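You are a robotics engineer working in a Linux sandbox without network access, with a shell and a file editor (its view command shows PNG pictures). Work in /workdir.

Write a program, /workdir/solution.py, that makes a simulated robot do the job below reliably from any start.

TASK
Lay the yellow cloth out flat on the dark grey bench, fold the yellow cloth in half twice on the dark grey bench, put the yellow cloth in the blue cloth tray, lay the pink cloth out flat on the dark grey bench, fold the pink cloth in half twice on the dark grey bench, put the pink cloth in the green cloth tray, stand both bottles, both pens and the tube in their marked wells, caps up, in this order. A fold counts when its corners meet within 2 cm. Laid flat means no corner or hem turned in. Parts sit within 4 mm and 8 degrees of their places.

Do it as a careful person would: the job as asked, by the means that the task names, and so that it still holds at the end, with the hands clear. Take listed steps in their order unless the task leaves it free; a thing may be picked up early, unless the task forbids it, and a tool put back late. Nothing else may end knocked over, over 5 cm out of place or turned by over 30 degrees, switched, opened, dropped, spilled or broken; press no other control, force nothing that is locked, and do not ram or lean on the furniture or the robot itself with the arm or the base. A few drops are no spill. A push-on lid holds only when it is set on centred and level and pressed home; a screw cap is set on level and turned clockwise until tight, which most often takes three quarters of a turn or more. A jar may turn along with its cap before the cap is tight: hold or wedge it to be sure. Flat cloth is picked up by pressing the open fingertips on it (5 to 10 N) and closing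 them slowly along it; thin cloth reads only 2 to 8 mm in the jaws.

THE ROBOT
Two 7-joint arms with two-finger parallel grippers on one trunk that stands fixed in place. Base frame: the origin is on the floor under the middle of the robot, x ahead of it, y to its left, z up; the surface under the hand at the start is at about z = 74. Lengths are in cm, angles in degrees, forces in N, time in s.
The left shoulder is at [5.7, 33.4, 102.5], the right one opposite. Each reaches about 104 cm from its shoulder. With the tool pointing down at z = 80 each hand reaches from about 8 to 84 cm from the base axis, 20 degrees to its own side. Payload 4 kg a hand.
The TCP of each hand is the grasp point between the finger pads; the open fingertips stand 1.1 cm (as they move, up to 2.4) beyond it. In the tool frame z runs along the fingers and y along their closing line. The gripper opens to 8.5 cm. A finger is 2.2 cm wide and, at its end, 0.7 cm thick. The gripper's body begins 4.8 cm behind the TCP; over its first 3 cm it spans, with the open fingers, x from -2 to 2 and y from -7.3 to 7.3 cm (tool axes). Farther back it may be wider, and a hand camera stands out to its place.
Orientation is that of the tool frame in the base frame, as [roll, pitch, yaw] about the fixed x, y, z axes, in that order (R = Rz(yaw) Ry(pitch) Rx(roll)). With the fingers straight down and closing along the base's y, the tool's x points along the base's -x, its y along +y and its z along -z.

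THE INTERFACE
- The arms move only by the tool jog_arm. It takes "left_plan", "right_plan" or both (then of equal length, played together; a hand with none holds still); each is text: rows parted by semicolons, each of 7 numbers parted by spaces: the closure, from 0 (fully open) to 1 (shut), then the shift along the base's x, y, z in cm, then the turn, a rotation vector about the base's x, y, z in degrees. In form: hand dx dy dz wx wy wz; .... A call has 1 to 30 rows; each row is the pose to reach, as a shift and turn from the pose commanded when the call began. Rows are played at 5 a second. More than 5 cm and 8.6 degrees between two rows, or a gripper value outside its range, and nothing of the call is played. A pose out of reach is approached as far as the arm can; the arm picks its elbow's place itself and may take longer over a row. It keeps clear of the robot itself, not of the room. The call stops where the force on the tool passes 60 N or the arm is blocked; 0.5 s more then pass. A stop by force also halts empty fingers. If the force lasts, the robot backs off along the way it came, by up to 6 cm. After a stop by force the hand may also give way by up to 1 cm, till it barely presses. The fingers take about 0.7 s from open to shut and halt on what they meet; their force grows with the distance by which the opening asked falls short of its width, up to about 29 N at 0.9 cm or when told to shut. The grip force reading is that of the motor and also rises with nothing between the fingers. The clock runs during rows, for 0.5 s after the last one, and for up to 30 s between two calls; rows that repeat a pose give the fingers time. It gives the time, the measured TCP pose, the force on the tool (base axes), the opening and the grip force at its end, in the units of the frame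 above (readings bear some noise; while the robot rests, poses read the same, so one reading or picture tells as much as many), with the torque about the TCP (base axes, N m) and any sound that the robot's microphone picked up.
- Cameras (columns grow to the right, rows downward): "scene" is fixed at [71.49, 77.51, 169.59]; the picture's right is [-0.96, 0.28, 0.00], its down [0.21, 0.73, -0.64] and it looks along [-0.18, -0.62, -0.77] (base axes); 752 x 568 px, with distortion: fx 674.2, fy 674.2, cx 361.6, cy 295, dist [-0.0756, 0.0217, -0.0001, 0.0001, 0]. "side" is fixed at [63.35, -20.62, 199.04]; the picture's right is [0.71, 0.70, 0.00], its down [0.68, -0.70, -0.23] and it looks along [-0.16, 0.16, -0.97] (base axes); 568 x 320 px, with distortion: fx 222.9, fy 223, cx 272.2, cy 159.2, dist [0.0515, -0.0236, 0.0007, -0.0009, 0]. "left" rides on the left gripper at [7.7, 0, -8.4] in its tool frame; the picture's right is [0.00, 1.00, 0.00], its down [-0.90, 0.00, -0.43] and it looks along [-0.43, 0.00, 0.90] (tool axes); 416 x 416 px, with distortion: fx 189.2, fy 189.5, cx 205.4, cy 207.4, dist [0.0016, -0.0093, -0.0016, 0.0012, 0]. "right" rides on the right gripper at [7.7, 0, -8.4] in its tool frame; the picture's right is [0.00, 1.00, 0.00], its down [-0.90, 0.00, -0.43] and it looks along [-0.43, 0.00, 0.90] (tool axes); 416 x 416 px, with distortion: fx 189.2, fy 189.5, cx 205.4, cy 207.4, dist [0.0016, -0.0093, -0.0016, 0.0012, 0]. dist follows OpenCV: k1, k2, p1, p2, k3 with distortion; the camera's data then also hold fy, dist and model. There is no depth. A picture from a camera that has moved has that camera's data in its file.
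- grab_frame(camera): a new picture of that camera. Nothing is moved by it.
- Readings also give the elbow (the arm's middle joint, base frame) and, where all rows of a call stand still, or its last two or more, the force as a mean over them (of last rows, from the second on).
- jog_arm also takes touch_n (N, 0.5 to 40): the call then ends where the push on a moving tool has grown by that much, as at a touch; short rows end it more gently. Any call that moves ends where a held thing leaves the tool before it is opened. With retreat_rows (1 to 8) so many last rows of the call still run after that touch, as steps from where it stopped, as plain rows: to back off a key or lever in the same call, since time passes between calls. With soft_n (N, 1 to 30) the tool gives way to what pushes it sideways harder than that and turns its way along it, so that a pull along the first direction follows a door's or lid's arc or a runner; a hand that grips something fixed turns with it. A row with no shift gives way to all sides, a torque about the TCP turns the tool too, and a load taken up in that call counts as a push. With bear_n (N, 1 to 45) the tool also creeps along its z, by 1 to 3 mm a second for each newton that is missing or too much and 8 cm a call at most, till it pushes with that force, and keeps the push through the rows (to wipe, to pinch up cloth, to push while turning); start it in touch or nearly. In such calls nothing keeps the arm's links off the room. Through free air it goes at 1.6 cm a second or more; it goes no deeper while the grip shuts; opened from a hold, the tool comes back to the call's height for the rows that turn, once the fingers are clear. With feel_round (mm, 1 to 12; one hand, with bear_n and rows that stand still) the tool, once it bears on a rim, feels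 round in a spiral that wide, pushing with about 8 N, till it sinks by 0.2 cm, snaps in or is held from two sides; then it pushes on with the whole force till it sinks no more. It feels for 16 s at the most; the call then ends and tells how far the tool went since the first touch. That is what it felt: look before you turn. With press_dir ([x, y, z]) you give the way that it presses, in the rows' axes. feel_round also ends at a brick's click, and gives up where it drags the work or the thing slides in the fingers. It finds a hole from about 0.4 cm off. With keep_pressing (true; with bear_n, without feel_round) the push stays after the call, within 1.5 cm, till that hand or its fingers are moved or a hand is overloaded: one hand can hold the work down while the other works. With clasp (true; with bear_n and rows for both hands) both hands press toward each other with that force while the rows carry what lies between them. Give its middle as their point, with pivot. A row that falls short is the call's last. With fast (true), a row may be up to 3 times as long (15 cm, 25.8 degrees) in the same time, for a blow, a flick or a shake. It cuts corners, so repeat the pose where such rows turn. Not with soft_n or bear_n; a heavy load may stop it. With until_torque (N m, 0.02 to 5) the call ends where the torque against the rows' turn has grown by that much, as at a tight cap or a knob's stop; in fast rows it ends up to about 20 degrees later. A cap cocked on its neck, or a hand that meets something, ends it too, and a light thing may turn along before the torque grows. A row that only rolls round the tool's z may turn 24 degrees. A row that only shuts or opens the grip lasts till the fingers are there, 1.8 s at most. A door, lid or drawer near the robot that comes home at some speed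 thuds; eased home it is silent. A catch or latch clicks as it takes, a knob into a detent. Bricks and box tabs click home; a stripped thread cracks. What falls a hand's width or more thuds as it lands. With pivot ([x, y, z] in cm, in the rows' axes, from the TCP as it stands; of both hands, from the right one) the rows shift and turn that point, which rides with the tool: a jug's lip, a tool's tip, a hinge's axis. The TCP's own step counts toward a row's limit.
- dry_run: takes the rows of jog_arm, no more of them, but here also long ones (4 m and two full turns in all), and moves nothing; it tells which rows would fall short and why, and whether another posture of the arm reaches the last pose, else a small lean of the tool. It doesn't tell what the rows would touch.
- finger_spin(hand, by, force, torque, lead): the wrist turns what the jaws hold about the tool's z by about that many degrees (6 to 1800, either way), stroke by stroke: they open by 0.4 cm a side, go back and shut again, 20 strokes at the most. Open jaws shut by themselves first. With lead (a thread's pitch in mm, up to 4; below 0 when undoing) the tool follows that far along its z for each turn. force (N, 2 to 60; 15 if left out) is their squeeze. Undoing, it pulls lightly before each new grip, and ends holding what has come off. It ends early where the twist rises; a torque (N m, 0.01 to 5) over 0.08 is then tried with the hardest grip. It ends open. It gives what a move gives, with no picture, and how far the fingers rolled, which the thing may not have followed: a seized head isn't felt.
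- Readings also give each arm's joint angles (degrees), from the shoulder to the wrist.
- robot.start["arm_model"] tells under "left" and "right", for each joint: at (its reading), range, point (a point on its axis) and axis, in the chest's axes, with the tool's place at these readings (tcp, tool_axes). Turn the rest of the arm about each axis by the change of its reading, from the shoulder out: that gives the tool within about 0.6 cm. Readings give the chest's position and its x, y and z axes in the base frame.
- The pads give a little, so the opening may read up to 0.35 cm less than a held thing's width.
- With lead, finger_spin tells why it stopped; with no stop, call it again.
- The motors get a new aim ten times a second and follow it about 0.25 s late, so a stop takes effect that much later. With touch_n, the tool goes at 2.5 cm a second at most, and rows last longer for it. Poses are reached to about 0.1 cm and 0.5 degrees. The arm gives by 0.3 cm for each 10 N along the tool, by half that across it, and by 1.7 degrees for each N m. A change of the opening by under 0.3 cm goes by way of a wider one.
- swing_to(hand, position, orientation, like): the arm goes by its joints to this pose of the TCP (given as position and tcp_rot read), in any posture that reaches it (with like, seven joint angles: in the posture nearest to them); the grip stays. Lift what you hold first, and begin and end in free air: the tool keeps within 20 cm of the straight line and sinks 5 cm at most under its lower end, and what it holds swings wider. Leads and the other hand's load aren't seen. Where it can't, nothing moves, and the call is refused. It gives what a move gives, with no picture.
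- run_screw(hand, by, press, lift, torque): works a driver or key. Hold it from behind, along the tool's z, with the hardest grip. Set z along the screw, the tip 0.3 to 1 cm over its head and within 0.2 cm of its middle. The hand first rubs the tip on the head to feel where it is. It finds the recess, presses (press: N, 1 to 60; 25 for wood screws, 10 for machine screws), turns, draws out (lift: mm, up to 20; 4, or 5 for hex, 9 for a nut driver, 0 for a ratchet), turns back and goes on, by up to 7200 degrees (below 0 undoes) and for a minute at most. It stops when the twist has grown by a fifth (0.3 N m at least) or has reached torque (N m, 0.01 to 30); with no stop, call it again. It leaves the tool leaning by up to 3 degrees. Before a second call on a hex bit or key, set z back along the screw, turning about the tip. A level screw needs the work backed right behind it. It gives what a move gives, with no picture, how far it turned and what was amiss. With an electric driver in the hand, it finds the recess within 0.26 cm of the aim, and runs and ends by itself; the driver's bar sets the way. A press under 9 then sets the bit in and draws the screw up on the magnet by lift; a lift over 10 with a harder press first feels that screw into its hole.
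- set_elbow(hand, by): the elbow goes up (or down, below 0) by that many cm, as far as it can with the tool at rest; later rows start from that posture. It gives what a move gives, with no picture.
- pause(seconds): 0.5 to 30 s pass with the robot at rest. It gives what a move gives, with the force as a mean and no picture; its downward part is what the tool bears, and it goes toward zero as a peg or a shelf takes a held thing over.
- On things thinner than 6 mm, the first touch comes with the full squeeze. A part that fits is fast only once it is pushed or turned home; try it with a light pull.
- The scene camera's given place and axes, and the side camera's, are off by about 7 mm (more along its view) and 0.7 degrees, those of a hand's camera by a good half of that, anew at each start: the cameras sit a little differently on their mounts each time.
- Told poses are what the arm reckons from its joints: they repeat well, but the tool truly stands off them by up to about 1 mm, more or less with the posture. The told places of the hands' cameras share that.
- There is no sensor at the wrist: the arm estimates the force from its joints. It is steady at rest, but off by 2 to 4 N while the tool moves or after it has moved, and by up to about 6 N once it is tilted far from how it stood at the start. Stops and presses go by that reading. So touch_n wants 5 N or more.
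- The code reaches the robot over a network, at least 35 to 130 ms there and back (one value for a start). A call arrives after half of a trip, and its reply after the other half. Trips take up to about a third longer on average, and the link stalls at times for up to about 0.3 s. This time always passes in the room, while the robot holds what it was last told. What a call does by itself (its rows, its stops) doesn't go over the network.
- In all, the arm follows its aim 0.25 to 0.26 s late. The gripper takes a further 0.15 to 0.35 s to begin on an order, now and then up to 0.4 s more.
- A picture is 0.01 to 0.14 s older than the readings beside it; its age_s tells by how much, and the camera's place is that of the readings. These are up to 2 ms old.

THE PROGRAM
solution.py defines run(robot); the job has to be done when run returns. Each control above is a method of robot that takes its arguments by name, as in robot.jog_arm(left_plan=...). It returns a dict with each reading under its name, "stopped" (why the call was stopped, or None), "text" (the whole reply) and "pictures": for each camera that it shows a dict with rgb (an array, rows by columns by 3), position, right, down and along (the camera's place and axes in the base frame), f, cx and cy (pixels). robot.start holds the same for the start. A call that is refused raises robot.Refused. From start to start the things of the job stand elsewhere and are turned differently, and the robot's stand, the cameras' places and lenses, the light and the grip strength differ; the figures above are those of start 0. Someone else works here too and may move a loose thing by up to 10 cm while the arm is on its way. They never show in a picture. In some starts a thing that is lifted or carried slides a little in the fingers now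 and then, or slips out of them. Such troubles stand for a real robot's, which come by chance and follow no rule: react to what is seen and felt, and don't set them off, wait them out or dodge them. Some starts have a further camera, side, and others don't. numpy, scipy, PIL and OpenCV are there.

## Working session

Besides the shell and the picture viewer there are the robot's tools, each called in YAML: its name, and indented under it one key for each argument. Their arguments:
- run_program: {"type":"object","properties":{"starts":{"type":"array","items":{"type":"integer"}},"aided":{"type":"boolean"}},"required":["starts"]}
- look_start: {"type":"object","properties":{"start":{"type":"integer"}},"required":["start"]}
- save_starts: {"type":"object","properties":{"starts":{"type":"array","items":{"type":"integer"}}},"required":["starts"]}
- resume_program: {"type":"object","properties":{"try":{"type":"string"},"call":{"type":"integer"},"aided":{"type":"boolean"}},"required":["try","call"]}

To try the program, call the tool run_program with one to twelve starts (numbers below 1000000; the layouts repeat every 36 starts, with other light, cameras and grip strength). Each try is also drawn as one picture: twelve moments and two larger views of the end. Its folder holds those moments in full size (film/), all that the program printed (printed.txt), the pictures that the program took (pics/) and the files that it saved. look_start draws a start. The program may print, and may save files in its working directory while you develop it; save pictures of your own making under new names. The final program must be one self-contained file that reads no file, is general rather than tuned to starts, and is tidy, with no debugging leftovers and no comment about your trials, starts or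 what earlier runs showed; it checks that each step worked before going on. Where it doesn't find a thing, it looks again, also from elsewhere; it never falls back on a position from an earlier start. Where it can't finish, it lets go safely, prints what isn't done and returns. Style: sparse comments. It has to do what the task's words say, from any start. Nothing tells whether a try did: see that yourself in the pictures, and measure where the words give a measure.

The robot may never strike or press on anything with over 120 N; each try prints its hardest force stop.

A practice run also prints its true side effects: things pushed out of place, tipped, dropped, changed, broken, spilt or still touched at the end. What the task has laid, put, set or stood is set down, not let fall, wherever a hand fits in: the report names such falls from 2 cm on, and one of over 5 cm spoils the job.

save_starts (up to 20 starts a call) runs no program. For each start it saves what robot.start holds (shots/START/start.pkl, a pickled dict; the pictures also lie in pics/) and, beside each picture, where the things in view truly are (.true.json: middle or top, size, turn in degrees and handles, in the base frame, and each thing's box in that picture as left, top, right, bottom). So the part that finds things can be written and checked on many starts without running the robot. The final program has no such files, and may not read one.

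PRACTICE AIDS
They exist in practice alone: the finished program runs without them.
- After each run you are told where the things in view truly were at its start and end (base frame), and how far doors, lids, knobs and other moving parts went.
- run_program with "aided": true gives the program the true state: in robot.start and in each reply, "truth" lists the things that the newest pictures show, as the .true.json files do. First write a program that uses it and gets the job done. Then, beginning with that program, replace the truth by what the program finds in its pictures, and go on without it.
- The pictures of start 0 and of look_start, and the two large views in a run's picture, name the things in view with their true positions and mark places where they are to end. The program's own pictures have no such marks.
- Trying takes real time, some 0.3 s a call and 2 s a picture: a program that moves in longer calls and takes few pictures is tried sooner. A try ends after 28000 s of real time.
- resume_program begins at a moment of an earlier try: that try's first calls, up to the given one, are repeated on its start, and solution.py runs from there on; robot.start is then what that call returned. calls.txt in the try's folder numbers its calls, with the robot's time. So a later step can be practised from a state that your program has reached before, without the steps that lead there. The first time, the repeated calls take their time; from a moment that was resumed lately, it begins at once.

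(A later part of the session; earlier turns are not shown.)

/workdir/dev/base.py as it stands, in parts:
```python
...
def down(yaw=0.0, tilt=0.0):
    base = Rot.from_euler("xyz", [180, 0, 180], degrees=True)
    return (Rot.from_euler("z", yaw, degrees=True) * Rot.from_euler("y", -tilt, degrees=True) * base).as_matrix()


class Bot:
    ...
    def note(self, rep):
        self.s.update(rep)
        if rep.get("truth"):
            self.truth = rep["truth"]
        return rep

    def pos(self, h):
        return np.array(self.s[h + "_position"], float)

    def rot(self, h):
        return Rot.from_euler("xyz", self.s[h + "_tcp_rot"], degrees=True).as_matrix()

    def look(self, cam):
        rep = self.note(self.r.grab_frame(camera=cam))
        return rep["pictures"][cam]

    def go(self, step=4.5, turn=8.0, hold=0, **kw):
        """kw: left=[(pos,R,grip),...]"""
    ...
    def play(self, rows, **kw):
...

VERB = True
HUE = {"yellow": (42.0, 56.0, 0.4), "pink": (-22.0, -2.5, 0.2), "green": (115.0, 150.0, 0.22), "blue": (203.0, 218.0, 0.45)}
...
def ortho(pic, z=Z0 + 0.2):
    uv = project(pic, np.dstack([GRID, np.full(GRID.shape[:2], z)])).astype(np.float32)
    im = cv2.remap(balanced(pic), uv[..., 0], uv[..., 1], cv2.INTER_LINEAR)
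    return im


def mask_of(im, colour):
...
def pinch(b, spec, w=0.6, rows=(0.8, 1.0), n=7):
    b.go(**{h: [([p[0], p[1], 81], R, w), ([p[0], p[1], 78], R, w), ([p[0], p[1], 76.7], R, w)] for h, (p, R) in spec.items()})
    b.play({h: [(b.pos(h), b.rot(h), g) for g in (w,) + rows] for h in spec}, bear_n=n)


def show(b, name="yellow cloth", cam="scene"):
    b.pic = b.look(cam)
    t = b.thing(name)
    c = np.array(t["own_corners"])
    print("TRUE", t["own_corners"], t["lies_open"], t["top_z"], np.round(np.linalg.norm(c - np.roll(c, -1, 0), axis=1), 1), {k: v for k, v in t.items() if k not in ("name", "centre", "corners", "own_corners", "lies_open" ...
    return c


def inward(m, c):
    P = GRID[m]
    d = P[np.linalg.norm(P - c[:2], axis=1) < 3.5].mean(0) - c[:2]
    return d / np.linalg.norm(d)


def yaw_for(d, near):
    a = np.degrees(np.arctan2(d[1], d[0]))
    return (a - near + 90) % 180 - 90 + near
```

View /workdir/v/a.png

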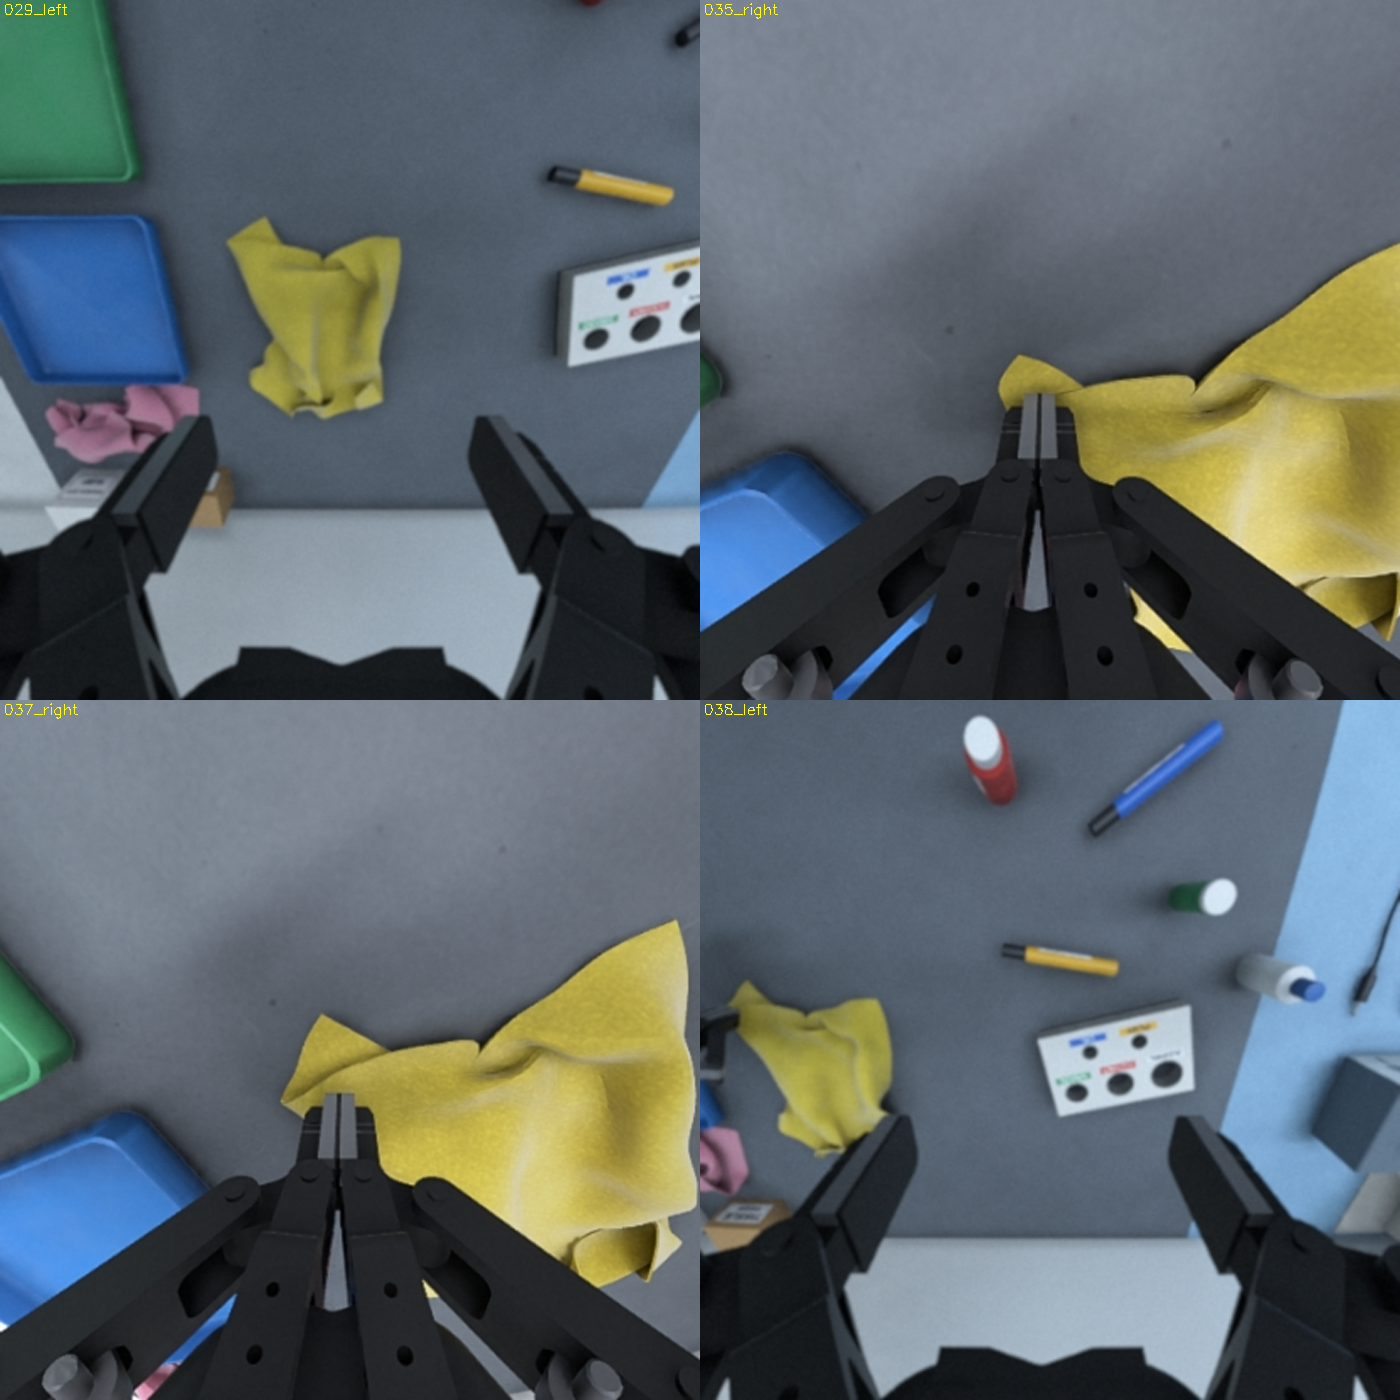

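```bash
cd /workdir; cat > dev/e5.py <<'E'

def trial(b, h, p, yaw, w, n, steps, lift=2.0, back=True):
    global VERB
    VERB = False
    g0 = 1 - w / 8.5
    R = down(yaw)
    b.go(**{h: [([p[0], p[1], 80], R, g0), ([p[0], p[1], 77.8], R, g0), ([p[0], p[1], 76.7 - max(0, w - 4) * 0.12], R, g0)]})
    t0 = b.s["clock"]
    b.play({h: [(b.pos(h), b.rot(h), g) for g in list(np.linspace(g0, 1, steps + 1)) + [1]]}, bear_n=n)
    t1 = b.s["clock"]
    w1, z1, f1 = b.s[h + "_gripper_width"], b.pos(h)[2], b.s[h + "_grip_force"]
    r = b.go(**{h: (b.pos(h) + [0, 0, lift], None, None)}, step=1, hold=1)
    print("w", w, "n", n, "steps", steps, "t %.1f" % (t1 - t0), "z", z1, "closed", w1, f1, "lifted", b.s[h + "_gripper_width"], b.s[h + "_grip_force"], (r["stopped"] or "")[:50])
    b.look(h)
    if back:
        b.go(**{h: ([p[0], p[1], 76.8], None, None)}, step=1)
        b.go(**{h: (None, None, g0)})
        b.go(**{h: ([p[0], p[1], 80], None, None)})
    return b.s[h + "_gripper_width"] > 0.08


def run(robot):
    b = Bot(robot)
    p = np.array([51.9, 5.8]) + 2.6 * np.array([0.75, -0.66])
    for w, n, steps in ((3.5, 7, 2), (3.5, 7, 8), (3.5, 12, 2), (5, 7, 2), (5, 7, 12), (2.5, 7, 6), (3.5, 4, 8), (3.5, 12, 8)):
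        trial(b, "left", p, -41 + 180, w, n, steps)
E
cat dev/base.py dev/e5.py > solution.py
```

```text
(no output)
```

resume_program:
  try: "runs/007_start1"
  call: 22
  aided: true

```text
start 1: the program ran to its end; ended at 148 s after 56 calls; force stops 0; side effects: none; picture: runs/008_start1/film.png
truly, at the start (base frame, cm): yellow cloth middle [59.3, 11.5, 75.8], its own corners [[49.8, 13.5, 74.1], [53.0, 6.2, 74.1], [65.7, 11.9, 74.1], [58.2, 19.6, 74.1]], 31% lying open; dark grey bench top [58.8, 2.0, 74.0], turned -90.0 degrees; blue cloth tray top [59.3, -29.5, 74.4], turned -90.0 degrees; pink cloth middle [59.9, -9.4, 75.6], its own corners [[51.3, -13.9, 74.1], [58.2, -11.3, 74.1], [70.6, -13.4, 74.1], [59.1, -13.7, 74.9]], 30% lying open; green cloth tray top [36.8, -29.5, 74.4], turned -90.0 degrees; kit block middle [58.5, 33.6, 75.5], turned -76.0 degrees; alcohol bottle middle [47.9, 48.0, 78.7], turned 178.0 degrees; cleaner bottle middle [31.6, 20.6, 78.7], turned 7.0 degrees; swab tube middle [40.6, 38.6, 78.1], turned -144.0 degrees; flux pen middle [46.7, 26.4, 74.8], turned -9.0 degrees; oil pen middle [31.5, 34.1, 74.8], turned 36.0 degrees; green cloth tray middle [36.8, -29.5, 75.2], turned -90.0 degrees; blue cloth tray middle [59.3, -29.5, 75.2], turned -90.0 degrees
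truly, at the end (base frame, cm): yellow cloth middle [59.4, -1.4, 74.8], its own corners [[65.1, 4.0, 77.7], [67.4, -10.8, 74.1], [45.8, -8.7, 74.1], [52.7, 7.1, 74.1]], 50% lying open; dark grey bench top [58.8, 2.0, 74.0], turned -90.0 degrees; blue cloth tray top [59.3, -29.5, 74.4], turned -90.0 degrees; pink cloth middle [76.6, -30.5, 75.8], its own corners [[71.1, -19.5, 74.1], [75.5, -35.7, 74.1], [72.7, -39.2, 74.1], [73.1, -30.4, 76.2]], 26% lying open; green cloth tray top [36.8, -29.5, 74.4], turned -90.0 degrees; kit block middle [58.5, 33.6, 75.5], turned -76.0 degrees; alcohol bottle middle [47.9, 48.0, 78.7], turned 178.0 degrees; cleaner bottle middle [31.6, 20.6, 78.7], turned 7.0 degrees; swab tube middle [40.6, 38.6, 78.1], turned -144.0 degrees; flux pen middle [46.7, 26.4, 74.8], turned -9.0 degrees; oil pen middle [31.5, 34.1, 74.8], turned 36.0 degrees; green cloth tray middle [36.8, -29.5, 75.2], turned -90.0 degrees; blue cloth tray middle [59.3, -29.5, 75.2], turned -90.0 degrees; tissue box middle [88.3, -22.0, 76.7], turned -91.0 degrees
w 3.5 n 7 steps 2 t 2.9 z 76.57 closed 0.19 26.6 lifted 0.19 26.4 
w 3.5 n 7 steps 8 t 8.4 z 76.58 closed 0.31 5.7 lifted 0.24 4.1 
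w 3.5 n 12 steps 2 t 6.8 z 76.55 closed 0.29 8.8 lifted 0.29 8.0 
w 5 n 7 steps 2 t 7.0 z 76.55 closed 0.29 7.2 lifted 0.29 7.7 
w 5 n 7 steps 12 t 4.2 z 76.55 closed 0.36 26.6 lifted 0.36 26.6 
w 2.5 n 7 steps 6 t 3.9 z 76.59 closed 0.36 26.8 lifted 0.36 26.5 
w 3.5 n 4 steps 8 t 4.3 z 76.56 closed 0.41 27.0 lifted 0.41 27.5 
w 3.5 n 12 steps 8 t 7.8 z 76.63 closed 0.6 7.1 lifted 0.31 27.0
```

```bash
cd /workdir; python3 - <<'E'
import glob,cv2,numpy as np
fs=sorted(glob.glob('runs/008_start1/pics/*_left.png'))[-8:]
ims=[cv2.resize(cv2.imread(f)[110:330,90:320],None,fx=2,fy=2,interpolation=cv2.INTER_CUBIC) for f in fs]
cv2.imwrite('v/a.png',np.vstack([np.hstack(ims[:4]),np.hstack(ims[4:])]))
E
sed -n 23,45p runs/008_start1/calls.txt | tr '\n' ';'
```

```text
23 57.3 s jog_arm;24 60.2 s jog_arm;25 61.4 s jog_arm;26 61.5 s grab_frame;27 62.5 s jog_arm;28 63.9 s jog_arm;29 64.6 s jog_arm;30 65.8 s jog_arm;31 74.2 s jog_arm;32 75.3 s jog_arm;33 75.4 s grab_frame;34 76.4 s jog_arm;35 77.8 s jog_arm;36 78.5 s jog_arm;37 79.7 s jog_arm;38 86.5 s jog_arm;39 87.7 s jog_arm;40 87.8 s grab_frame;41 88.5 s jog_arm;42 89.7 s jog_arm;43 90.5 s jog_arm;44 91.7 s jog_arm;45 98.7 s jog_arm;
```

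View /workdir/v/a.png

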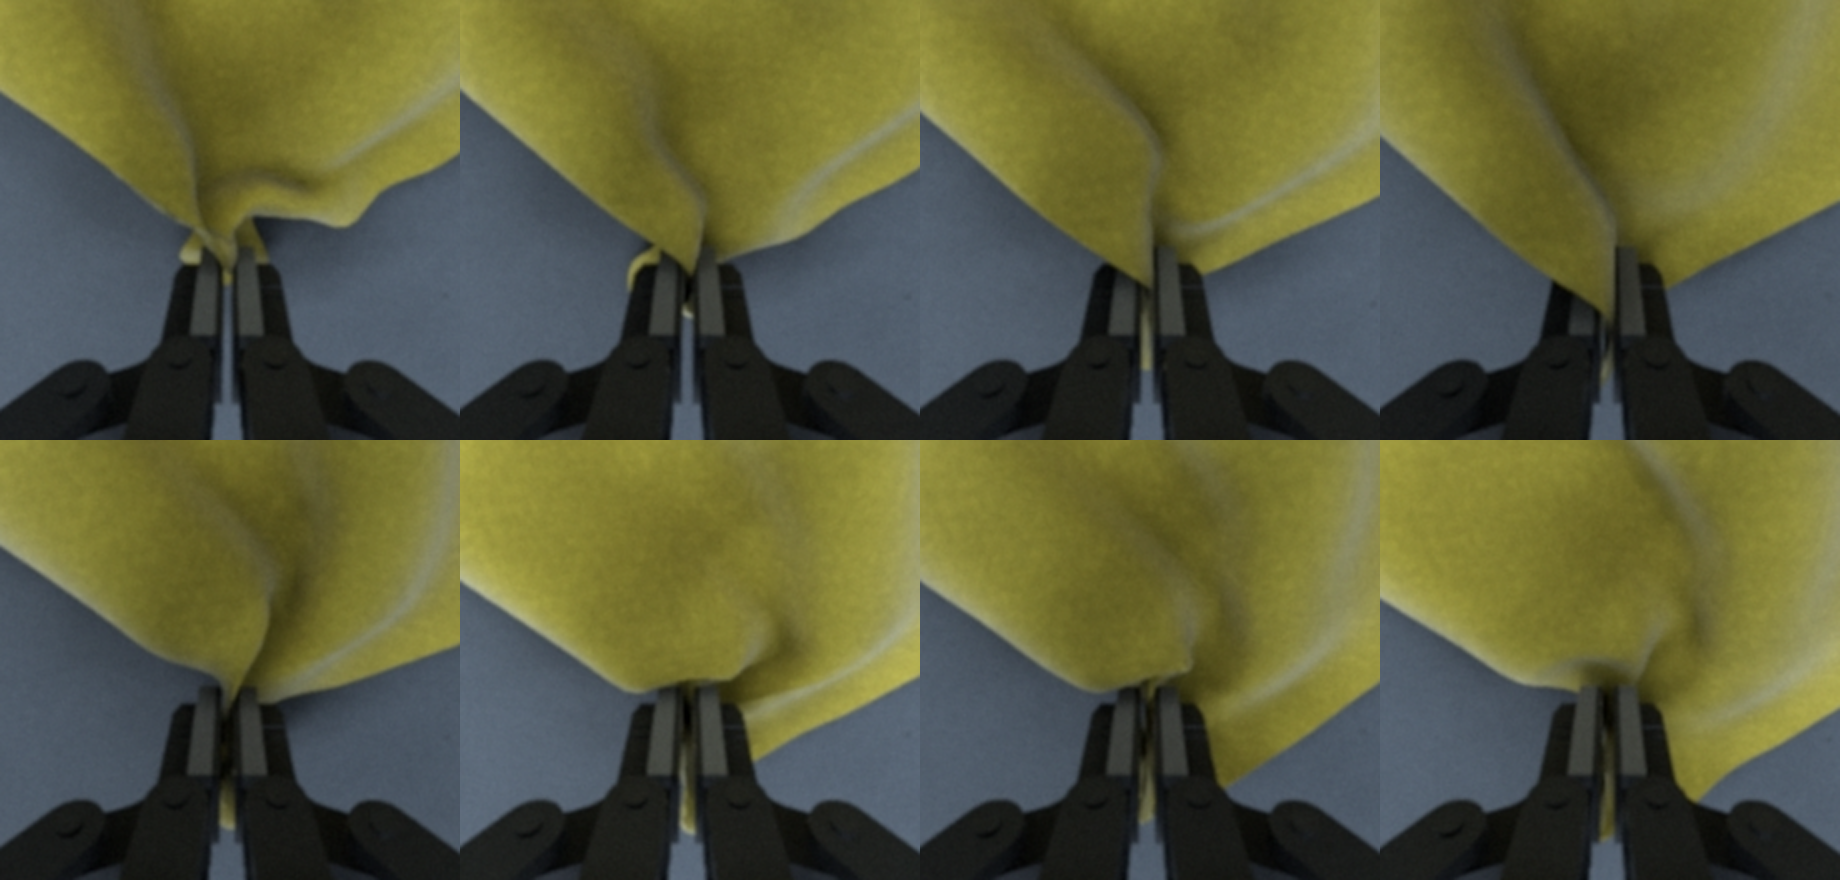

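```bash
cd /workdir
cat > dev/e6.py <<'E'

def run(robot):
    b = Bot(robot)
    p = np.array([51.9, 5.8]) + 2.6 * np.array([0.75, -0.66])
    pinch(b, {"right": ([51.2, -10.0], down(-10))}, w=0.15, rows=(0.6, 1, 1))
    b.go(right=[(b.pos("right") + [0, 0, 2], None, None), ([51, -18, 80], down(0), None)], step=3)
    c = show(b, cam="left")
    m = mask_of(ortho(b.pic), "yellow")
    d = inward(m, c[3])
    pinch(b, {"left": (c[3, :2] + 2.6 * d, down(yaw_for(d, 10)))}, w=0.55, rows=(0.8, 1, 1))
    x, y = 62, -2
    b.go(left=[(b.pos("left") + [0, 0, 12], None, None), ([x, y + 10, 108], down(0, 25), None)], right=[(b.pos("right") + [0, 0, 12], None, None), ([x, y - 10, 108], down(0, 25), None)], step=3.5)
    show(b)
    b.go(left=([x, y + 14, 108], None, None), right=([x, y - 14, 108], None, None), step=0.4, touch_n=5)
    show(b)
    b.look("left")
    yl, yr = b.pos("left")[1] - 0.3, b.pos("right")[1] + 0.3
    path = [(68, 106, 25), (68, 101, 25), (42, 78, 0), (40, 76.9, 0)]
    b.go(left=[([x, yl, z], down(0, t), None) for x, z, t in path], right=[([x, yr, z], down(0, t), None) for x, z, t in path], step=3)
    show(b)
    b.go(left=(None, None, 0.5), right=(None, None, 0.5))
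    b.go(left=[([39, yl, 84], None, None), ([46, -2, 105], down(0), 0.0)], right=[([39, yr, 84], None, None), ([45, -32, 100], down(0), 0.0)])
    show(b, cam="left")
E
cat dev/base.py dev/e6.py > solution.py
```

```text
(no output)
```

resume_program:
  try: "runs/007_start1"
  call: 22
  aided: true

```text
start 1: the program ran to its end; ended at 91 s after 17 calls; force stops 0; side effects: none; picture: runs/009_start1/film.png
truly, at the start (base frame, cm): yellow cloth middle [59.3, 11.5, 75.8], its own corners [[49.8, 13.5, 74.1], [53.0, 6.2, 74.1], [65.7, 11.9, 74.1], [58.2, 19.6, 74.1]], 31% lying open; dark grey bench top [58.8, 2.0, 74.0], turned -90.0 degrees; blue cloth tray top [59.3, -29.5, 74.4], turned -90.0 degrees; pink cloth middle [59.9, -9.4, 75.6], its own corners [[51.3, -13.9, 74.1], [58.2, -11.3, 74.1], [70.6, -13.4, 74.1], [59.1, -13.7, 74.9]], 30% lying open; green cloth tray top [36.8, -29.5, 74.4], turned -90.0 degrees; kit block middle [58.5, 33.6, 75.5], turned -76.0 degrees; alcohol bottle middle [47.9, 48.0, 78.7], turned 178.0 degrees; cleaner bottle middle [31.6, 20.6, 78.7], turned 7.0 degrees; swab tube middle [40.6, 38.6, 78.1], turned -144.0 degrees; flux pen middle [46.7, 26.4, 74.8], turned -9.0 degrees; oil pen middle [31.5, 34.1, 74.8], turned 36.0 degrees; green cloth tray middle [36.8, -29.5, 75.2], turned -90.0 degrees; blue cloth tray middle [59.3, -29.5, 75.2], turned -90.0 degrees
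truly, at the end (base frame, cm): yellow cloth middle [54.8, -14.1, 75.1], its own corners [[69.1, -18.5, 78.0], [63.1, -18.6, 74.3], [38.8, -17.1, 75.3], [55.1, -6.9, 74.1]], 34% lying open; dark grey bench top [58.8, 2.0, 74.0], turned -90.0 degrees; blue cloth tray top [59.3, -29.5, 74.4], turned -90.0 degrees; pink cloth middle [76.6, -30.5, 75.8], its own corners [[71.1, -19.5, 74.1], [75.5, -35.7, 74.1], [72.7, -39.2, 74.1], [73.1, -30.4, 76.2]], 26% lying open; green cloth tray top [36.8, -29.5, 74.4], turned -90.0 degrees; kit block middle [58.5, 33.6, 75.5], turned -76.0 degrees; alcohol bottle middle [47.9, 48.0, 78.7], turned 178.0 degrees; cleaner bottle middle [31.6, 20.6, 78.7], turned 7.0 degrees; swab tube middle [40.6, 38.6, 78.1], turned -144.0 degrees; flux pen middle [46.7, 26.4, 74.8], turned -9.0 degrees; oil pen middle [31.5, 34.1, 74.8], turned 36.0 degrees; green cloth tray middle [36.8, -29.5, 75.2], turned -90.0 degrees; blue cloth tray middle [59.3, -29.5, 75.2], turned -90.0 degrees
jog9 5/55.3 ('r', 51.23, -10.02, 76.74, 'F', 1.3, -0.3, 0.6, 'w', 7.27) 
jog4 13/58.9 ('r', 51.33, -9.9, 76.61, 'F', -0.5, 1.0, 7.1, 'w', 0.24) 
jog4 7/60.2 ('r', 50.82, -18.08, 79.71, 'F', -0.1, 2.0, 0.4, 'w', 0.24) 
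TRUE [[64.7, -2.5, 77.5], [69.0, -14.9, 74.1], [49.4, -18.1, 78.4], [46.5, -3.4, 74.1]] 0.49 79.1 [13.6 20.3 15.6 18.5] {}
jog11 13/63.2 ('l', 48.27, -5.27, 76.56, 'F', -0.3, 0.8, 0.7, 'w', 3.89) 
jog4 31/70.0 ('l', 48.27, -5.39, 76.56, 'F', -0.3, 0.8, 6.9, 'w', 0.17) 
jog12 15/72.5 ('l', 55.72, 2.07, 98.89, 'F', -0.5, 0.5, 1.8, 'w', 0.0) ('r', 56.79, -14.82, 100.68, 'F', 0.5, -0.5, -0.1, 'w', 0.24) stopped in row 10 (left hand): the held thing left the tool;
TRUE [[62.3, -15.6, 74.3], [62.4, -18.6, 77.6], [55.7, -14.9, 98.9], [56.4, -6.9, 83.9]] 0.13 100.4 [ 4.5 22.6 17.  14.2] {}
jog30 25/79.1 ('l', 60.63, 9.83, 105.82, 'F', 0.4, 1.2, 2.0, 'w', 0.0) ('r', 60.94, -15.84, 106.19, 'F', 0.4, -1.0, -2.3, 'w', 0.24) 
jog8 10/81.4 ('l', 61.97, 11.96, 108.06, 'F', 0.2, 1.1, 1.6, 'w', 0.0) ('r', 61.99, -15.97, 108.02, 'F', -0.1, -0.2, 0.5, 'w', 0.24) 
TRUE [[69.0, -17.7, 78.6], [67.0, -19.0, 84.6], [60.9, -16.0, 106.4], [64.4, -9.3, 90.4]] 0.11 107.9 [ 6.5 22.8 17.7 15.2] {}
jog19 22/86.7 ('l', 40.05, 11.68, 76.89, 'F', 0.4, 0.0, 0.0, 'w', 0.0) ('r', 39.97, -15.72, 76.93, 'F', 0.5, 0.2, 1.7, 'w', 0.24) 
TRUE [[69.1, -18.5, 78.0], [63.1, -18.6, 74.3], [38.5, -15.7, 75.6], [55.1, -6.9, 74.2]] 0.33 78.3 [ 7.  24.8 18.8 18.6] {}
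jog1 5/88.1 ('l', 40.11, 11.68, 76.84, 'F', 0.4, 1.0, 0.1, 'w', 4.32) ('r', 39.98, -15.72, 76.93, 'F', 0.5, 0.4, 1.3, 'w', 4.25) 
jog8 4/91.1 ('l', 45.98, -2.02, 105.02, 'F', -0.5, 0.6, 0.5, 'w', 8.47) ('r', 45.08, -31.91, 100.01, 'F', 0.8, -0.1, 0.9, 'w', 8.52) 
TRUE [[69.1, -18.5, 78.0], [63.1, -18.6, 74.3], [38.8, -17.1, 75.3], [55.1, -6.9, 74.1]] 0.34 78.3 [ 7.  24.4 19.3 18.6] {}
```

```bash
cd /workdir; sed -n 23,30p runs/009_start1/calls.txt | tr '\n' ';'; cat > dev/e7.py <<'E'

def run(robot):
    b = Bot(robot)
    def st(tag):
        print(tag, b.s["clock"], b.s["left_gripper_width"], b.s["left_grip_force"], b.s["left_force"], b.s["left_position"], "| R", b.s["right_gripper_width"], b.s["right_grip_force"])
    st("start")
    print(b.s["text"][-300:])
    b.note(robot.pause(seconds=1)); st("pause")
    b.note(robot.jog_arm(left_plan="1 0 0 0 0 0 0")); st("shut")
    b.note(robot.jog_arm(left_plan="1 0 0 0.4 0 0 0")); st("up")
    b.note(robot.jog_arm(left_plan="1 0 0 0 0 0 0")); st("shut")
    b.look("left")
    b.note(robot.jog_arm(left_plan="0.99 0 0 0 0 0 0")); st("0.99")
    b.note(robot.jog_arm(left_plan="1 0 0 0 0 0 0")); st("shut")
    b.look("left")
    b.note(robot.jog_arm(left_plan="1 0 0 3 0 0 0")); st("up")
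    b.look("left")
E
cat dev/base.py dev/e7.py > solution.py
```

```text
23 55.3 s jog_arm;24 58.9 s jog_arm;25 60.2 s jog_arm;26 60.3 s grab_frame;27 63.2 s jog_arm;28 70.0 s jog_arm;29 72.5 s jog_arm;30 72.5 s grab_frame;
```

resume_program:
  try: "runs/009_start1"
  call: 28
  aided: true

```text
start 1: the program ran to its end; ended at 86 s after 10 calls; force stops 0; side effects: yellow cloth is still touched; picture: runs/010_start1/film.png
truly, at the start (base frame, cm): yellow cloth middle [59.3, 11.5, 75.8], its own corners [[49.8, 13.5, 74.1], [53.0, 6.2, 74.1], [65.7, 11.9, 74.1], [58.2, 19.6, 74.1]], 31% lying open; dark grey bench top [58.8, 2.0, 74.0], turned -90.0 degrees; blue cloth tray top [59.3, -29.5, 74.4], turned -90.0 degrees; pink cloth middle [59.9, -9.4, 75.6], its own corners [[51.3, -13.9, 74.1], [58.2, -11.3, 74.1], [70.6, -13.4, 74.1], [59.1, -13.7, 74.9]], 30% lying open; green cloth tray top [36.8, -29.5, 74.4], turned -90.0 degrees; kit block middle [58.5, 33.6, 75.5], turned -76.0 degrees; alcohol bottle middle [47.9, 48.0, 78.7], turned 178.0 degrees; cleaner bottle middle [31.6, 20.6, 78.7], turned 7.0 degrees; swab tube middle [40.6, 38.6, 78.1], turned -144.0 degrees; flux pen middle [46.7, 26.4, 74.8], turned -9.0 degrees; oil pen middle [31.5, 34.1, 74.8], turned 36.0 degrees; green cloth tray middle [36.8, -29.5, 75.2], turned -90.0 degrees; blue cloth tray middle [59.3, -29.5, 75.2], turned -90.0 degrees
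truly, at the end (base frame, cm): yellow cloth middle [60.1, -8.8, 75.5], its own corners [[63.9, -2.1, 77.9], [69.0, -14.9, 74.1], [49.4, -18.1, 78.3], [46.1, -4.1, 76.7]], 49% lying open; dark grey bench top [58.8, 2.0, 74.0], turned -90.0 degrees; blue cloth tray top [59.3, -29.5, 74.4], turned -90.0 degrees; pink cloth middle [76.6, -30.5, 75.8], its own corners [[71.1, -19.5, 74.1], [75.5, -35.7, 74.1], [72.7, -39.2, 74.1], [73.1, -30.4, 76.2]], 26% lying open; green cloth tray top [36.8, -29.5, 74.4], turned -90.0 degrees; kit block middle [58.5, 33.6, 75.5], turned -76.0 degrees; alcohol bottle middle [47.9, 48.0, 78.7], turned 178.0 degrees; cleaner bottle middle [31.6, 20.6, 78.7], turned 7.0 degrees; swab tube middle [40.6, 38.6, 78.1], turned -144.0 degrees; flux pen middle [46.7, 26.4, 74.8], turned -9.0 degrees; oil pen middle [31.5, 34.1, 74.8], turned 36.0 degrees; blue cloth tray middle [59.3, -29.5, 75.2], turned -90.0 degrees; green cloth tray middle [36.8, -29.5, 75.2], turned -90.0 degrees; tissue box middle [88.3, -22.0, 76.7], turned -91.0 degrees; finger cot box middle [88.8, -37.0, 77.5], turned -90.0 degrees
start 70.0 0.17 4.1 [-0.3, 0.8, 6.9] [48.27, -5.39, 76.55] | R 0.24 26.2
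dth: 0.24
right_grip_force: 26.2
right_joint angles: [3.9, 42.9, -23.1, 98.9, 23.6, 43.4, 140.8]
right_elbow: [34.4, -31.7, 133.5]
left joints allow a turn about the tool's z of: [30.0, -360.0]
chest position: [0.0, 0.02, 102.47]
chest axes: [[1.0, 0.0, 0.0001], [0.0, 1.0, 0.0], [-0.0001, 0.0, 1.0]]
pause 71.5 0.17 3.7 [-0.2, 0.9, 6.7] [48.27, -5.39, 76.55] | R 0.24 26.8
shut 72.3 0.17 3.9 [-0.3, 0.8, 6.7] [48.27, -5.39, 76.55] | R 0.24 26.7
up 73.1 0.12 4.0 [0.5, 0.9, 1.3] [48.26, -5.32, 76.57] | R 0.24 27.0
shut 73.9 0.12 4.3 [0.3, 1.1, 1.4] [48.27, -5.3, 76.57] | R 0.24 26.6
0.99 79.5 0.12 3.5 [0.2, 1.4, 1.8] [48.27, -5.3, 76.57] | R 0.24 26.9
shut 85.1 0.12 3.5 [-0.7, 1.4, 2.0] [48.27, -5.3, 76.57] | R 0.24 27.0
up 86.1 0.12 3.3 [0.9, -0.7, 0.2] [48.35, -5.22, 79.64] | R 0.24 26.8
```

```bash
cd /workdir; cat > dev/e7.py <<'E'

def run(robot):
    b = Bot(robot)
    def st(tag):
        print(tag, b.s["clock"], b.s["left_gripper_width"], b.s["left_grip_force"], b.s["left_force"], b.s["left_position"])
    st("start")
    b.note(robot.jog_arm(left_plan="0.93 0 0 0 0 0 0")); st("0.93")
    b.note(robot.jog_arm(left_plan="1 0 0 0 0 0 0")); st("shut")
    b.look("left")
    b.note(robot.jog_arm(left_plan="0.85 0 0 0 0 0 0")); st("0.85")
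    b.note(robot.jog_arm(left_plan="1 0 0 0.1 0 0 0")); st("shut moving")
    b.note(robot.pause(seconds=0.5)); st("pause")
    b.look("left")
    b.note(robot.jog_arm(left_plan="0.75 0 0 0 0 0 0")); st("0.75")
    b.note(robot.jog_arm(left_plan="1 0 0 0 0 0 0")); st("shut")
    b.note(robot.jog_arm(left_plan="1 0 0 3 0 0 0")); st("up")
    b.look("left")
E
cat dev/base.py dev/e7.py > solution.py
```

```text
(no output)
```

resume_program:
  try: "runs/009_start1"
  call: 28

```text
start 1: the program ran to its end; ended at 89 s after 11 calls; force stops 0; side effects: yellow cloth is still touched; picture: runs/011_start1/film.png
truly, at the start (base frame, cm): yellow cloth middle [59.3, 11.5, 75.8], its own corners [[49.8, 13.5, 74.1], [53.0, 6.2, 74.1], [65.7, 11.9, 74.1], [58.2, 19.6, 74.1]], 31% lying open; dark grey bench top [58.8, 2.0, 74.0], turned -90.0 degrees; blue cloth tray top [59.3, -29.5, 74.4], turned -90.0 degrees; pink cloth middle [59.9, -9.4, 75.6], its own corners [[51.3, -13.9, 74.1], [58.2, -11.3, 74.1], [70.6, -13.4, 74.1], [59.1, -13.7, 74.9]], 30% lying open; green cloth tray top [36.8, -29.5, 74.4], turned -90.0 degrees; kit block middle [58.5, 33.6, 75.5], turned -76.0 degrees; alcohol bottle middle [47.9, 48.0, 78.7], turned 178.0 degrees; cleaner bottle middle [31.6, 20.6, 78.7], turned 7.0 degrees; swab tube middle [40.6, 38.6, 78.1], turned -144.0 degrees; flux pen middle [46.7, 26.4, 74.8], turned -9.0 degrees; oil pen middle [31.5, 34.1, 74.8], turned 36.0 degrees; green cloth tray middle [36.8, -29.5, 75.2], turned -90.0 degrees; blue cloth tray middle [59.3, -29.5, 75.2], turned -90.0 degrees
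truly, at the end (base frame, cm): yellow cloth middle [60.1, -8.8, 75.3], its own corners [[63.9, -2.1, 77.7], [69.0, -14.9, 74.1], [49.4, -18.1, 78.3], [45.4, -4.2, 74.1]], 49% lying open; dark grey bench top [58.8, 2.0, 74.0], turned -90.0 degrees; blue cloth tray top [59.3, -29.5, 74.4], turned -90.0 degrees; pink cloth middle [76.6, -30.5, 75.8], its own corners [[71.1, -19.5, 74.1], [75.5, -35.7, 74.1], [72.7, -39.2, 74.1], [73.1, -30.4, 76.2]], 26% lying open; green cloth tray top [36.8, -29.5, 74.4], turned -90.0 degrees; kit block middle [58.5, 33.6, 75.5], turned -76.0 degrees; alcohol bottle middle [47.9, 48.0, 78.7], turned 178.0 degrees; cleaner bottle middle [31.6, 20.6, 78.7], turned 7.0 degrees; swab tube middle [40.6, 38.6, 78.1], turned -144.0 degrees; flux pen middle [46.7, 26.4, 74.8], turned -9.0 degrees; oil pen middle [31.5, 34.1, 74.8], turned 36.0 degrees; blue cloth tray middle [59.3, -29.5, 75.2], turned -90.0 degrees; green cloth tray middle [36.8, -29.5, 75.2], turned -90.0 degrees; tissue box middle [88.3, -22.0, 76.7], turned -91.0 degrees; finger cot box middle [88.8, -37.0, 77.5], turned -90.0 degrees
start 70.0 0.17 4.1 [-0.3, 0.8, 6.9] [48.27, -5.39, 76.55]
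0.93 71.4 0.67 0.1 [-0.5, -0.2, 0.9] [48.25, -5.4, 76.6]
shut 77.0 0.0 12.5 [-0.5, -0.2, 1.4] [48.26, -5.4, 76.57]
0.85 78.3 1.27 0.2 [-0.8, 0.6, 1.7] [48.28, -5.37, 76.6]
shut moving 79.5 0.0 21.7 [0.0, 0.6, 6.5] [48.3, -5.3, 76.54]
pause 80.6 0.0 22.3 [0.0, 0.3, 6.3] [48.3, -5.3, 76.54]
0.75 82.5 2.09 0.1 [-0.9, 1.1, 1.7] [48.29, -5.29, 76.59]
shut 88.1 0.07 0.3 [-0.4, 1.4, 3.6] [48.29, -5.34, 76.56]
up 88.9 0.05 0.0 [-1.9, 0.5, 0.7] [48.24, -5.2, 79.26]
```

```bash
cd /workdir; cat > dev/e7.py <<'E'

def run(robot):
    b = Bot(robot)
    def st(tag):
        print(tag, b.s["clock"], b.s["left_gripper_width"], b.s["left_grip_force"], b.s["left_force"], b.s["left_position"])
    def cycle(plan, **kw):
        b.note(robot.jog_arm(left_plan="0.55 0 0 0 0 0 0", bear_n=7)); st("bear")
        b.note(robot.jog_arm(left_plan=plan, **kw)); st("closed")
        b.note(robot.jog_arm(left_plan="1 0 0 1 0 0 0; 1 0 0 2 0 0 0")); st("up")
        b.look("left")
        b.note(robot.jog_arm(left_plan="0.55 0 0 0.5 0 0 0; 0.55 0 0 2 0 0 0;0.55 0 0 2 0 0 0"))
    st("start")
    cycle("0.7 0.05 0 0 0 0 0; 0.85 0.1 0 0 0 0 0; 1 0.15 0 0 0 0 0; 1 0.2 0 0 0 0 0; 1 0.2 0 0 0 0 0")
    for p, plan, kw in (([54, -8], "1 0.1 0 0 0 0 0; 1 0.1 0 0 0 0 0; 1 0.1 0 0 0 0 0", {}),
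                        ([48.5, -5], "0.7 0.1 0 0 0 0 0; 0.85 0.2 0 0 0 0 0; 1 0.3 0 0 0 0 0; 1 0.3 0 0 0 0 0", {"bear_n": 7}),
                        ([54, -6], "0.7 0 0 0 0 0 1; 0.85 0 0 0 0 0 2; 1 0 0 0 0 0 3; 1 0 0 0 0 0 3", {}),
                        ([49, -6], "0.75 0 0 0 0 0 0; 0.95 0 0 0 0 0 0; 0.95 0 0 0 0 0 0; 1 0 0 0.3 0 0 0; 1 0 0 0.3 0 0 0", {})):
        b.grip["left"] = 0.55
        b.go(left=[([*p, 80], None, None), ([*p, 76.8], None, None)], step=2)
        cycle(plan, **kw)
E
cat dev/base.py dev/e7.py | sed 's/^VERB = True/VERB = False/' > solution.py
```

```text
(no output)
```

resume_program:
  try: "runs/009_start1"
  call: 27

```text
start 1: the program ran to its end; ended at 104 s after 29 calls; force stops 0; side effects: yellow cloth is still touched; picture: runs/012_start1/film.png
truly, at the start (base frame, cm): yellow cloth middle [59.3, 11.5, 75.8], its own corners [[49.8, 13.5, 74.1], [53.0, 6.2, 74.1], [65.7, 11.9, 74.1], [58.2, 19.6, 74.1]], 31% lying open; dark grey bench top [58.8, 2.0, 74.0], turned -90.0 degrees; blue cloth tray top [59.3, -29.5, 74.4], turned -90.0 degrees; pink cloth middle [59.9, -9.4, 75.6], its own corners [[51.3, -13.9, 74.1], [58.2, -11.3, 74.1], [70.6, -13.4, 74.1], [59.1, -13.7, 74.9]], 30% lying open; green cloth tray top [36.8, -29.5, 74.4], turned -90.0 degrees; kit block middle [58.5, 33.6, 75.5], turned -76.0 degrees; alcohol bottle middle [47.9, 48.0, 78.7], turned 178.0 degrees; cleaner bottle middle [31.6, 20.6, 78.7], turned 7.0 degrees; swab tube middle [40.6, 38.6, 78.1], turned -144.0 degrees; flux pen middle [46.7, 26.4, 74.8], turned -9.0 degrees; oil pen middle [31.5, 34.1, 74.8], turned 36.0 degrees; green cloth tray middle [36.8, -29.5, 75.2], turned -90.0 degrees; blue cloth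 tray middle [59.3, -29.5, 75.2], turned -90.0 degrees
truly, at the end (base frame, cm): yellow cloth middle [59.8, -9.1, 75.2], its own corners [[62.8, -2.5, 77.6], [69.3, -15.0, 74.1], [49.4, -18.1, 78.3], [45.6, -4.5, 74.1]], 48% lying open; dark grey bench top [58.8, 2.0, 74.0], turned -90.0 degrees; blue cloth tray top [59.3, -29.5, 74.4], turned -90.0 degrees; pink cloth middle [76.6, -30.5, 75.8], its own corners [[71.1, -19.5, 74.1], [75.5, -35.7, 74.1], [72.7, -39.2, 74.1], [73.1, -30.4, 76.2]], 26% lying open; green cloth tray top [36.8, -29.5, 74.4], turned -90.0 degrees; kit block middle [58.5, 33.6, 75.5], turned -76.0 degrees; alcohol bottle middle [47.9, 48.0, 78.7], turned 178.0 degrees; cleaner bottle middle [31.6, 20.6, 78.7], turned 7.0 degrees; swab tube middle [40.6, 38.6, 78.1], turned -144.0 degrees; flux pen middle [46.7, 26.4, 74.8], turned -9.0 degrees; oil pen middle [31.5, 34.1, 74.8], turned 36.0 degrees; blue cloth tray middle [59.3, -29.5, 75.2], turned -90.0 degrees; green cloth tray middle [36.8, -29.5, 75.2], turned -90.0 degrees; tissue box middle [88.3, -22.0, 76.7], turned -91.0 degrees; finger cot box middle [88.8, -37.0, 77.5], turned -90.0 degrees
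start 63.2 3.89 0.1 [-0.3, 0.8, 0.7] [48.24, -5.27, 76.58]
bear 64.0 3.89 0.1 [0.4, 0.6, 2.7] [48.27, -5.23, 76.42]
closed 71.4 0.12 8.6 [0.0, 1.2, 3.8] [48.42, -5.28, 76.57]
up 72.3 0.12 8.6 [-0.5, 0.1, -0.7] [48.46, -5.2, 78.38]
bear 77.2 3.79 0.2 [-0.9, 3.5, 0.8] [54.03, -7.96, 76.4]
closed 78.4 0.24 6.3 [-1.4, 0.0, 2.7] [54.08, -8.04, 76.62]
up 79.4 0.24 6.5 [0.5, 3.6, -3.2] [54.07, -7.85, 78.2]
bear 83.2 3.79 0.1 [-0.4, 1.4, 1.4] [48.37, -5.83, 77.73]
closed 84.7 0.0 20.8 [-0.3, -0.5, 1.5] [48.72, -5.82, 77.59]
up 85.7 0.0 20.8 [-1.2, -0.1, 0.7] [48.7, -5.78, 79.61]
bear 89.3 3.79 0.1 [-1.5, 1.3, 1.3] [54.07, -5.95, 76.57]
closed 90.7 0.19 12.5 [0.1, -0.4, 3.8] [54.07, -6.08, 76.78]
up 91.7 0.19 26.6 [-0.4, 0.9, 0.3] [54.01, -6.01, 78.6]
bear 95.2 3.79 0.0 [-1.3, 0.9, 1.6] [49.02, -6.01, 76.6]
closed 102.2 0.0 21.7 [-0.2, -0.1, 0.2] [48.97, -5.99, 76.88]
up 103.2 0.0 21.8 [0.6, 0.5, 0.5] [48.95, -5.98, 78.94]
```

```bash
cd /workdir; cat > dev/e7.py <<'E'

def run(robot):
    b = Bot(robot)
    out = []
    def st(tag):
        out.append("%s %.1f w%.2f g%.0f z%.2f F%.0f" % (tag, b.s["clock"], b.s["left_gripper_width"], b.s["left_grip_force"], b.s["left_position"][2], b.s["left_force"][2]))
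    def rows(gs):
        return "; ".join("%.3f 0 0 0 0 0 0" % g for g in gs)
    spots = [([53.8, 4.0], 139), ([56, -5], 0), ([57, 2], 90), ([61, -3], 20), ([54, -6], 60), ([55, 3], 0), ([60, 1], 120), ([58, -6], 90), ([54, -1], 40), ([62, -2], 0)]
    for k, (p, yaw) in enumerate(spots):
        b.go(left=[([*p, 80], down(yaw), 0.55), ([*p, 78], None, None), ([*p, 76.7], None, None)], step=3)
        st("at")
        if k % 2 == 0:
            b.note(robot.jog_arm(left_plan=rows([0.55, 0.55, 0.75, 0.95]), bear_n=7)); st("s1")
            b.note(robot.jog_arm(left_plan=rows([1]))); st("s2")
        else:
            b.note(robot.jog_arm(left_plan=rows([0.55, 0.55, 0.75, 0.95, 0.95, 1]), bear_n=7)); st("one")
        if b.s["left_grip_force"] < 18:
            b.note(robot.jog_arm(left_plan=rows([0.955, 1]))); st("again")
        b.note(robot.jog_arm(left_plan="1 0 0 1 0 0 0; 1 0 0 2 0 0 0")); st("up")
        b.note(robot.jog_arm(left_plan="0.55 0 0 0.5 0 0 0; 0.55 0 0 2 0 0 0;0.55 0 0 2 0 0 0"))
        b.grip["left"] = 0.55
        print(" | ".join(out)); out.clear()
E
cat dev/base.py dev/e7.py | sed 's/^VERB = True/VERB = False/' > solution.py
```

```text
(no output)
```

resume_program:
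  try: "runs/007_start1"
  call: 22

```text
start 1: the program ran to its end; ended at 165 s after 49 calls; force stops 0; side effects: none; picture: runs/013_start1/film.png
truly, at the start (base frame, cm): yellow cloth middle [59.3, 11.5, 75.8], its own corners [[49.8, 13.5, 74.1], [53.0, 6.2, 74.1], [65.7, 11.9, 74.1], [58.2, 19.6, 74.1]], 31% lying open; dark grey bench top [58.8, 2.0, 74.0], turned -90.0 degrees; blue cloth tray top [59.3, -29.5, 74.4], turned -90.0 degrees; pink cloth middle [59.9, -9.4, 75.6], its own corners [[51.3, -13.9, 74.1], [58.2, -11.3, 74.1], [70.6, -13.4, 74.1], [59.1, -13.7, 74.9]], 30% lying open; green cloth tray top [36.8, -29.5, 74.4], turned -90.0 degrees; kit block middle [58.5, 33.6, 75.5], turned -76.0 degrees; alcohol bottle middle [47.9, 48.0, 78.7], turned 178.0 degrees; cleaner bottle middle [31.6, 20.6, 78.7], turned 7.0 degrees; swab tube middle [40.6, 38.6, 78.1], turned -144.0 degrees; flux pen middle [46.7, 26.4, 74.8], turned -9.0 degrees; oil pen middle [31.5, 34.1, 74.8], turned 36.0 degrees; green cloth tray middle [36.8, -29.5, 75.2], turned -90.0 degrees; blue cloth tray middle [59.3, -29.5, 75.2], turned -90.0 degrees
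truly, at the end (base frame, cm): yellow cloth middle [60.5, -1.8, 74.8], its own corners [[66.6, 3.8, 77.7], [66.5, -11.3, 74.1], [47.6, -9.9, 74.1], [50.4, 7.0, 74.1]], 49% lying open; dark grey bench top [58.8, 2.0, 74.0], turned -90.0 degrees; blue cloth tray top [59.3, -29.5, 74.4], turned -90.0 degrees; pink cloth middle [76.6, -30.5, 75.8], its own corners [[71.1, -19.5, 74.1], [75.5, -35.7, 74.1], [72.7, -39.2, 74.1], [73.1, -30.4, 76.2]], 26% lying open; green cloth tray top [36.8, -29.5, 74.4], turned -90.0 degrees; kit block middle [58.5, 33.6, 75.5], turned -76.0 degrees; alcohol bottle middle [47.9, 48.0, 78.7], turned 178.0 degrees; cleaner bottle middle [31.6, 20.6, 78.7], turned 7.0 degrees; swab tube middle [40.6, 38.6, 78.1], turned -144.0 degrees; flux pen middle [46.7, 26.4, 74.8], turned -9.0 degrees; oil pen middle [31.5, 34.1, 74.8], turned 36.0 degrees; green cloth tray middle [36.8, -29.5, 75.2], turned -90.0 degrees; blue cloth tray middle [59.3, -29.5, 75.2], turned -90.0 degrees; tissue box middle [88.3, -22.0, 76.7], turned -91.0 degrees; finger cot box middle [88.8, -37.0, 77.5], turned -90.0 degrees
at 56.7 w3.84 g0 z76.67 F2 | s1 59.4 w0.31 g2 z76.57 F6 | s2 60.4 w0.19 g26 z76.57 F6 | up 61.4 w0.19 g26 z78.19 F1
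at 67.1 w3.79 g0 z76.73 F2 | one 74.7 w0.41 g6 z76.62 F7 | again 76.9 w0.24 g26 z76.72 F0 | up 77.9 w0.24 g27 z78.10 F0
at 82.4 w3.84 g0 z76.71 F0 | s1 85.0 w0.41 g26 z76.65 F8 | s2 86.2 w0.41 g26 z76.64 F7 | up 87.1 w0.41 g27 z78.28 F0
at 91.0 w3.89 g0 z76.75 F1 | one 94.4 w0.19 g27 z76.64 F8 | up 95.4 w0.19 g27 z77.97 F0
at 98.5 w3.79 g0 z76.69 F1 | s1 101.7 w0.29 g4 z76.64 F7 | s2 107.2 w0.29 g4 z76.64 F7 | again 109.0 w0.19 g27 z76.73 F2 | up 110.0 w0.19 g27 z78.23 F1
at 113.8 w3.79 g0 z76.57 F1 | one 117.3 w0.31 g27 z76.51 F7 | up 118.3 w0.31 g27 z78.15 F1
at 123.5 w3.79 g0 z76.64 F2 | s1 126.0 w0.43 g1 z76.62 F7 | s2 127.2 w0.24 g27 z76.60 F7 | up 128.2 w0.24 g27 z78.24 F2
at 131.1 w3.84 g0 z76.74 F1 | one 134.5 w0.19 g27 z76.78 F8 | up 135.5 w0.19 g27 z78.31 F-0
at 139.0 w3.89 g0 z76.73 F1 | s1 141.6 w0.43 g3 z76.52 F7 | s2 147.2 w0.43 g3 z76.52 F7 | again 149.0 w0.24 g27 z76.57 F0 | up 150.0 w0.19 g27 z78.09 F1
at 153.3 w3.84 g0 z76.64 F2 | one 160.9 w0.17 g1 z76.59 F7 | again 163.1 w0.00 g22 z76.64 F0 | up 164.1 w0.00 g22 z78.27 F1
```

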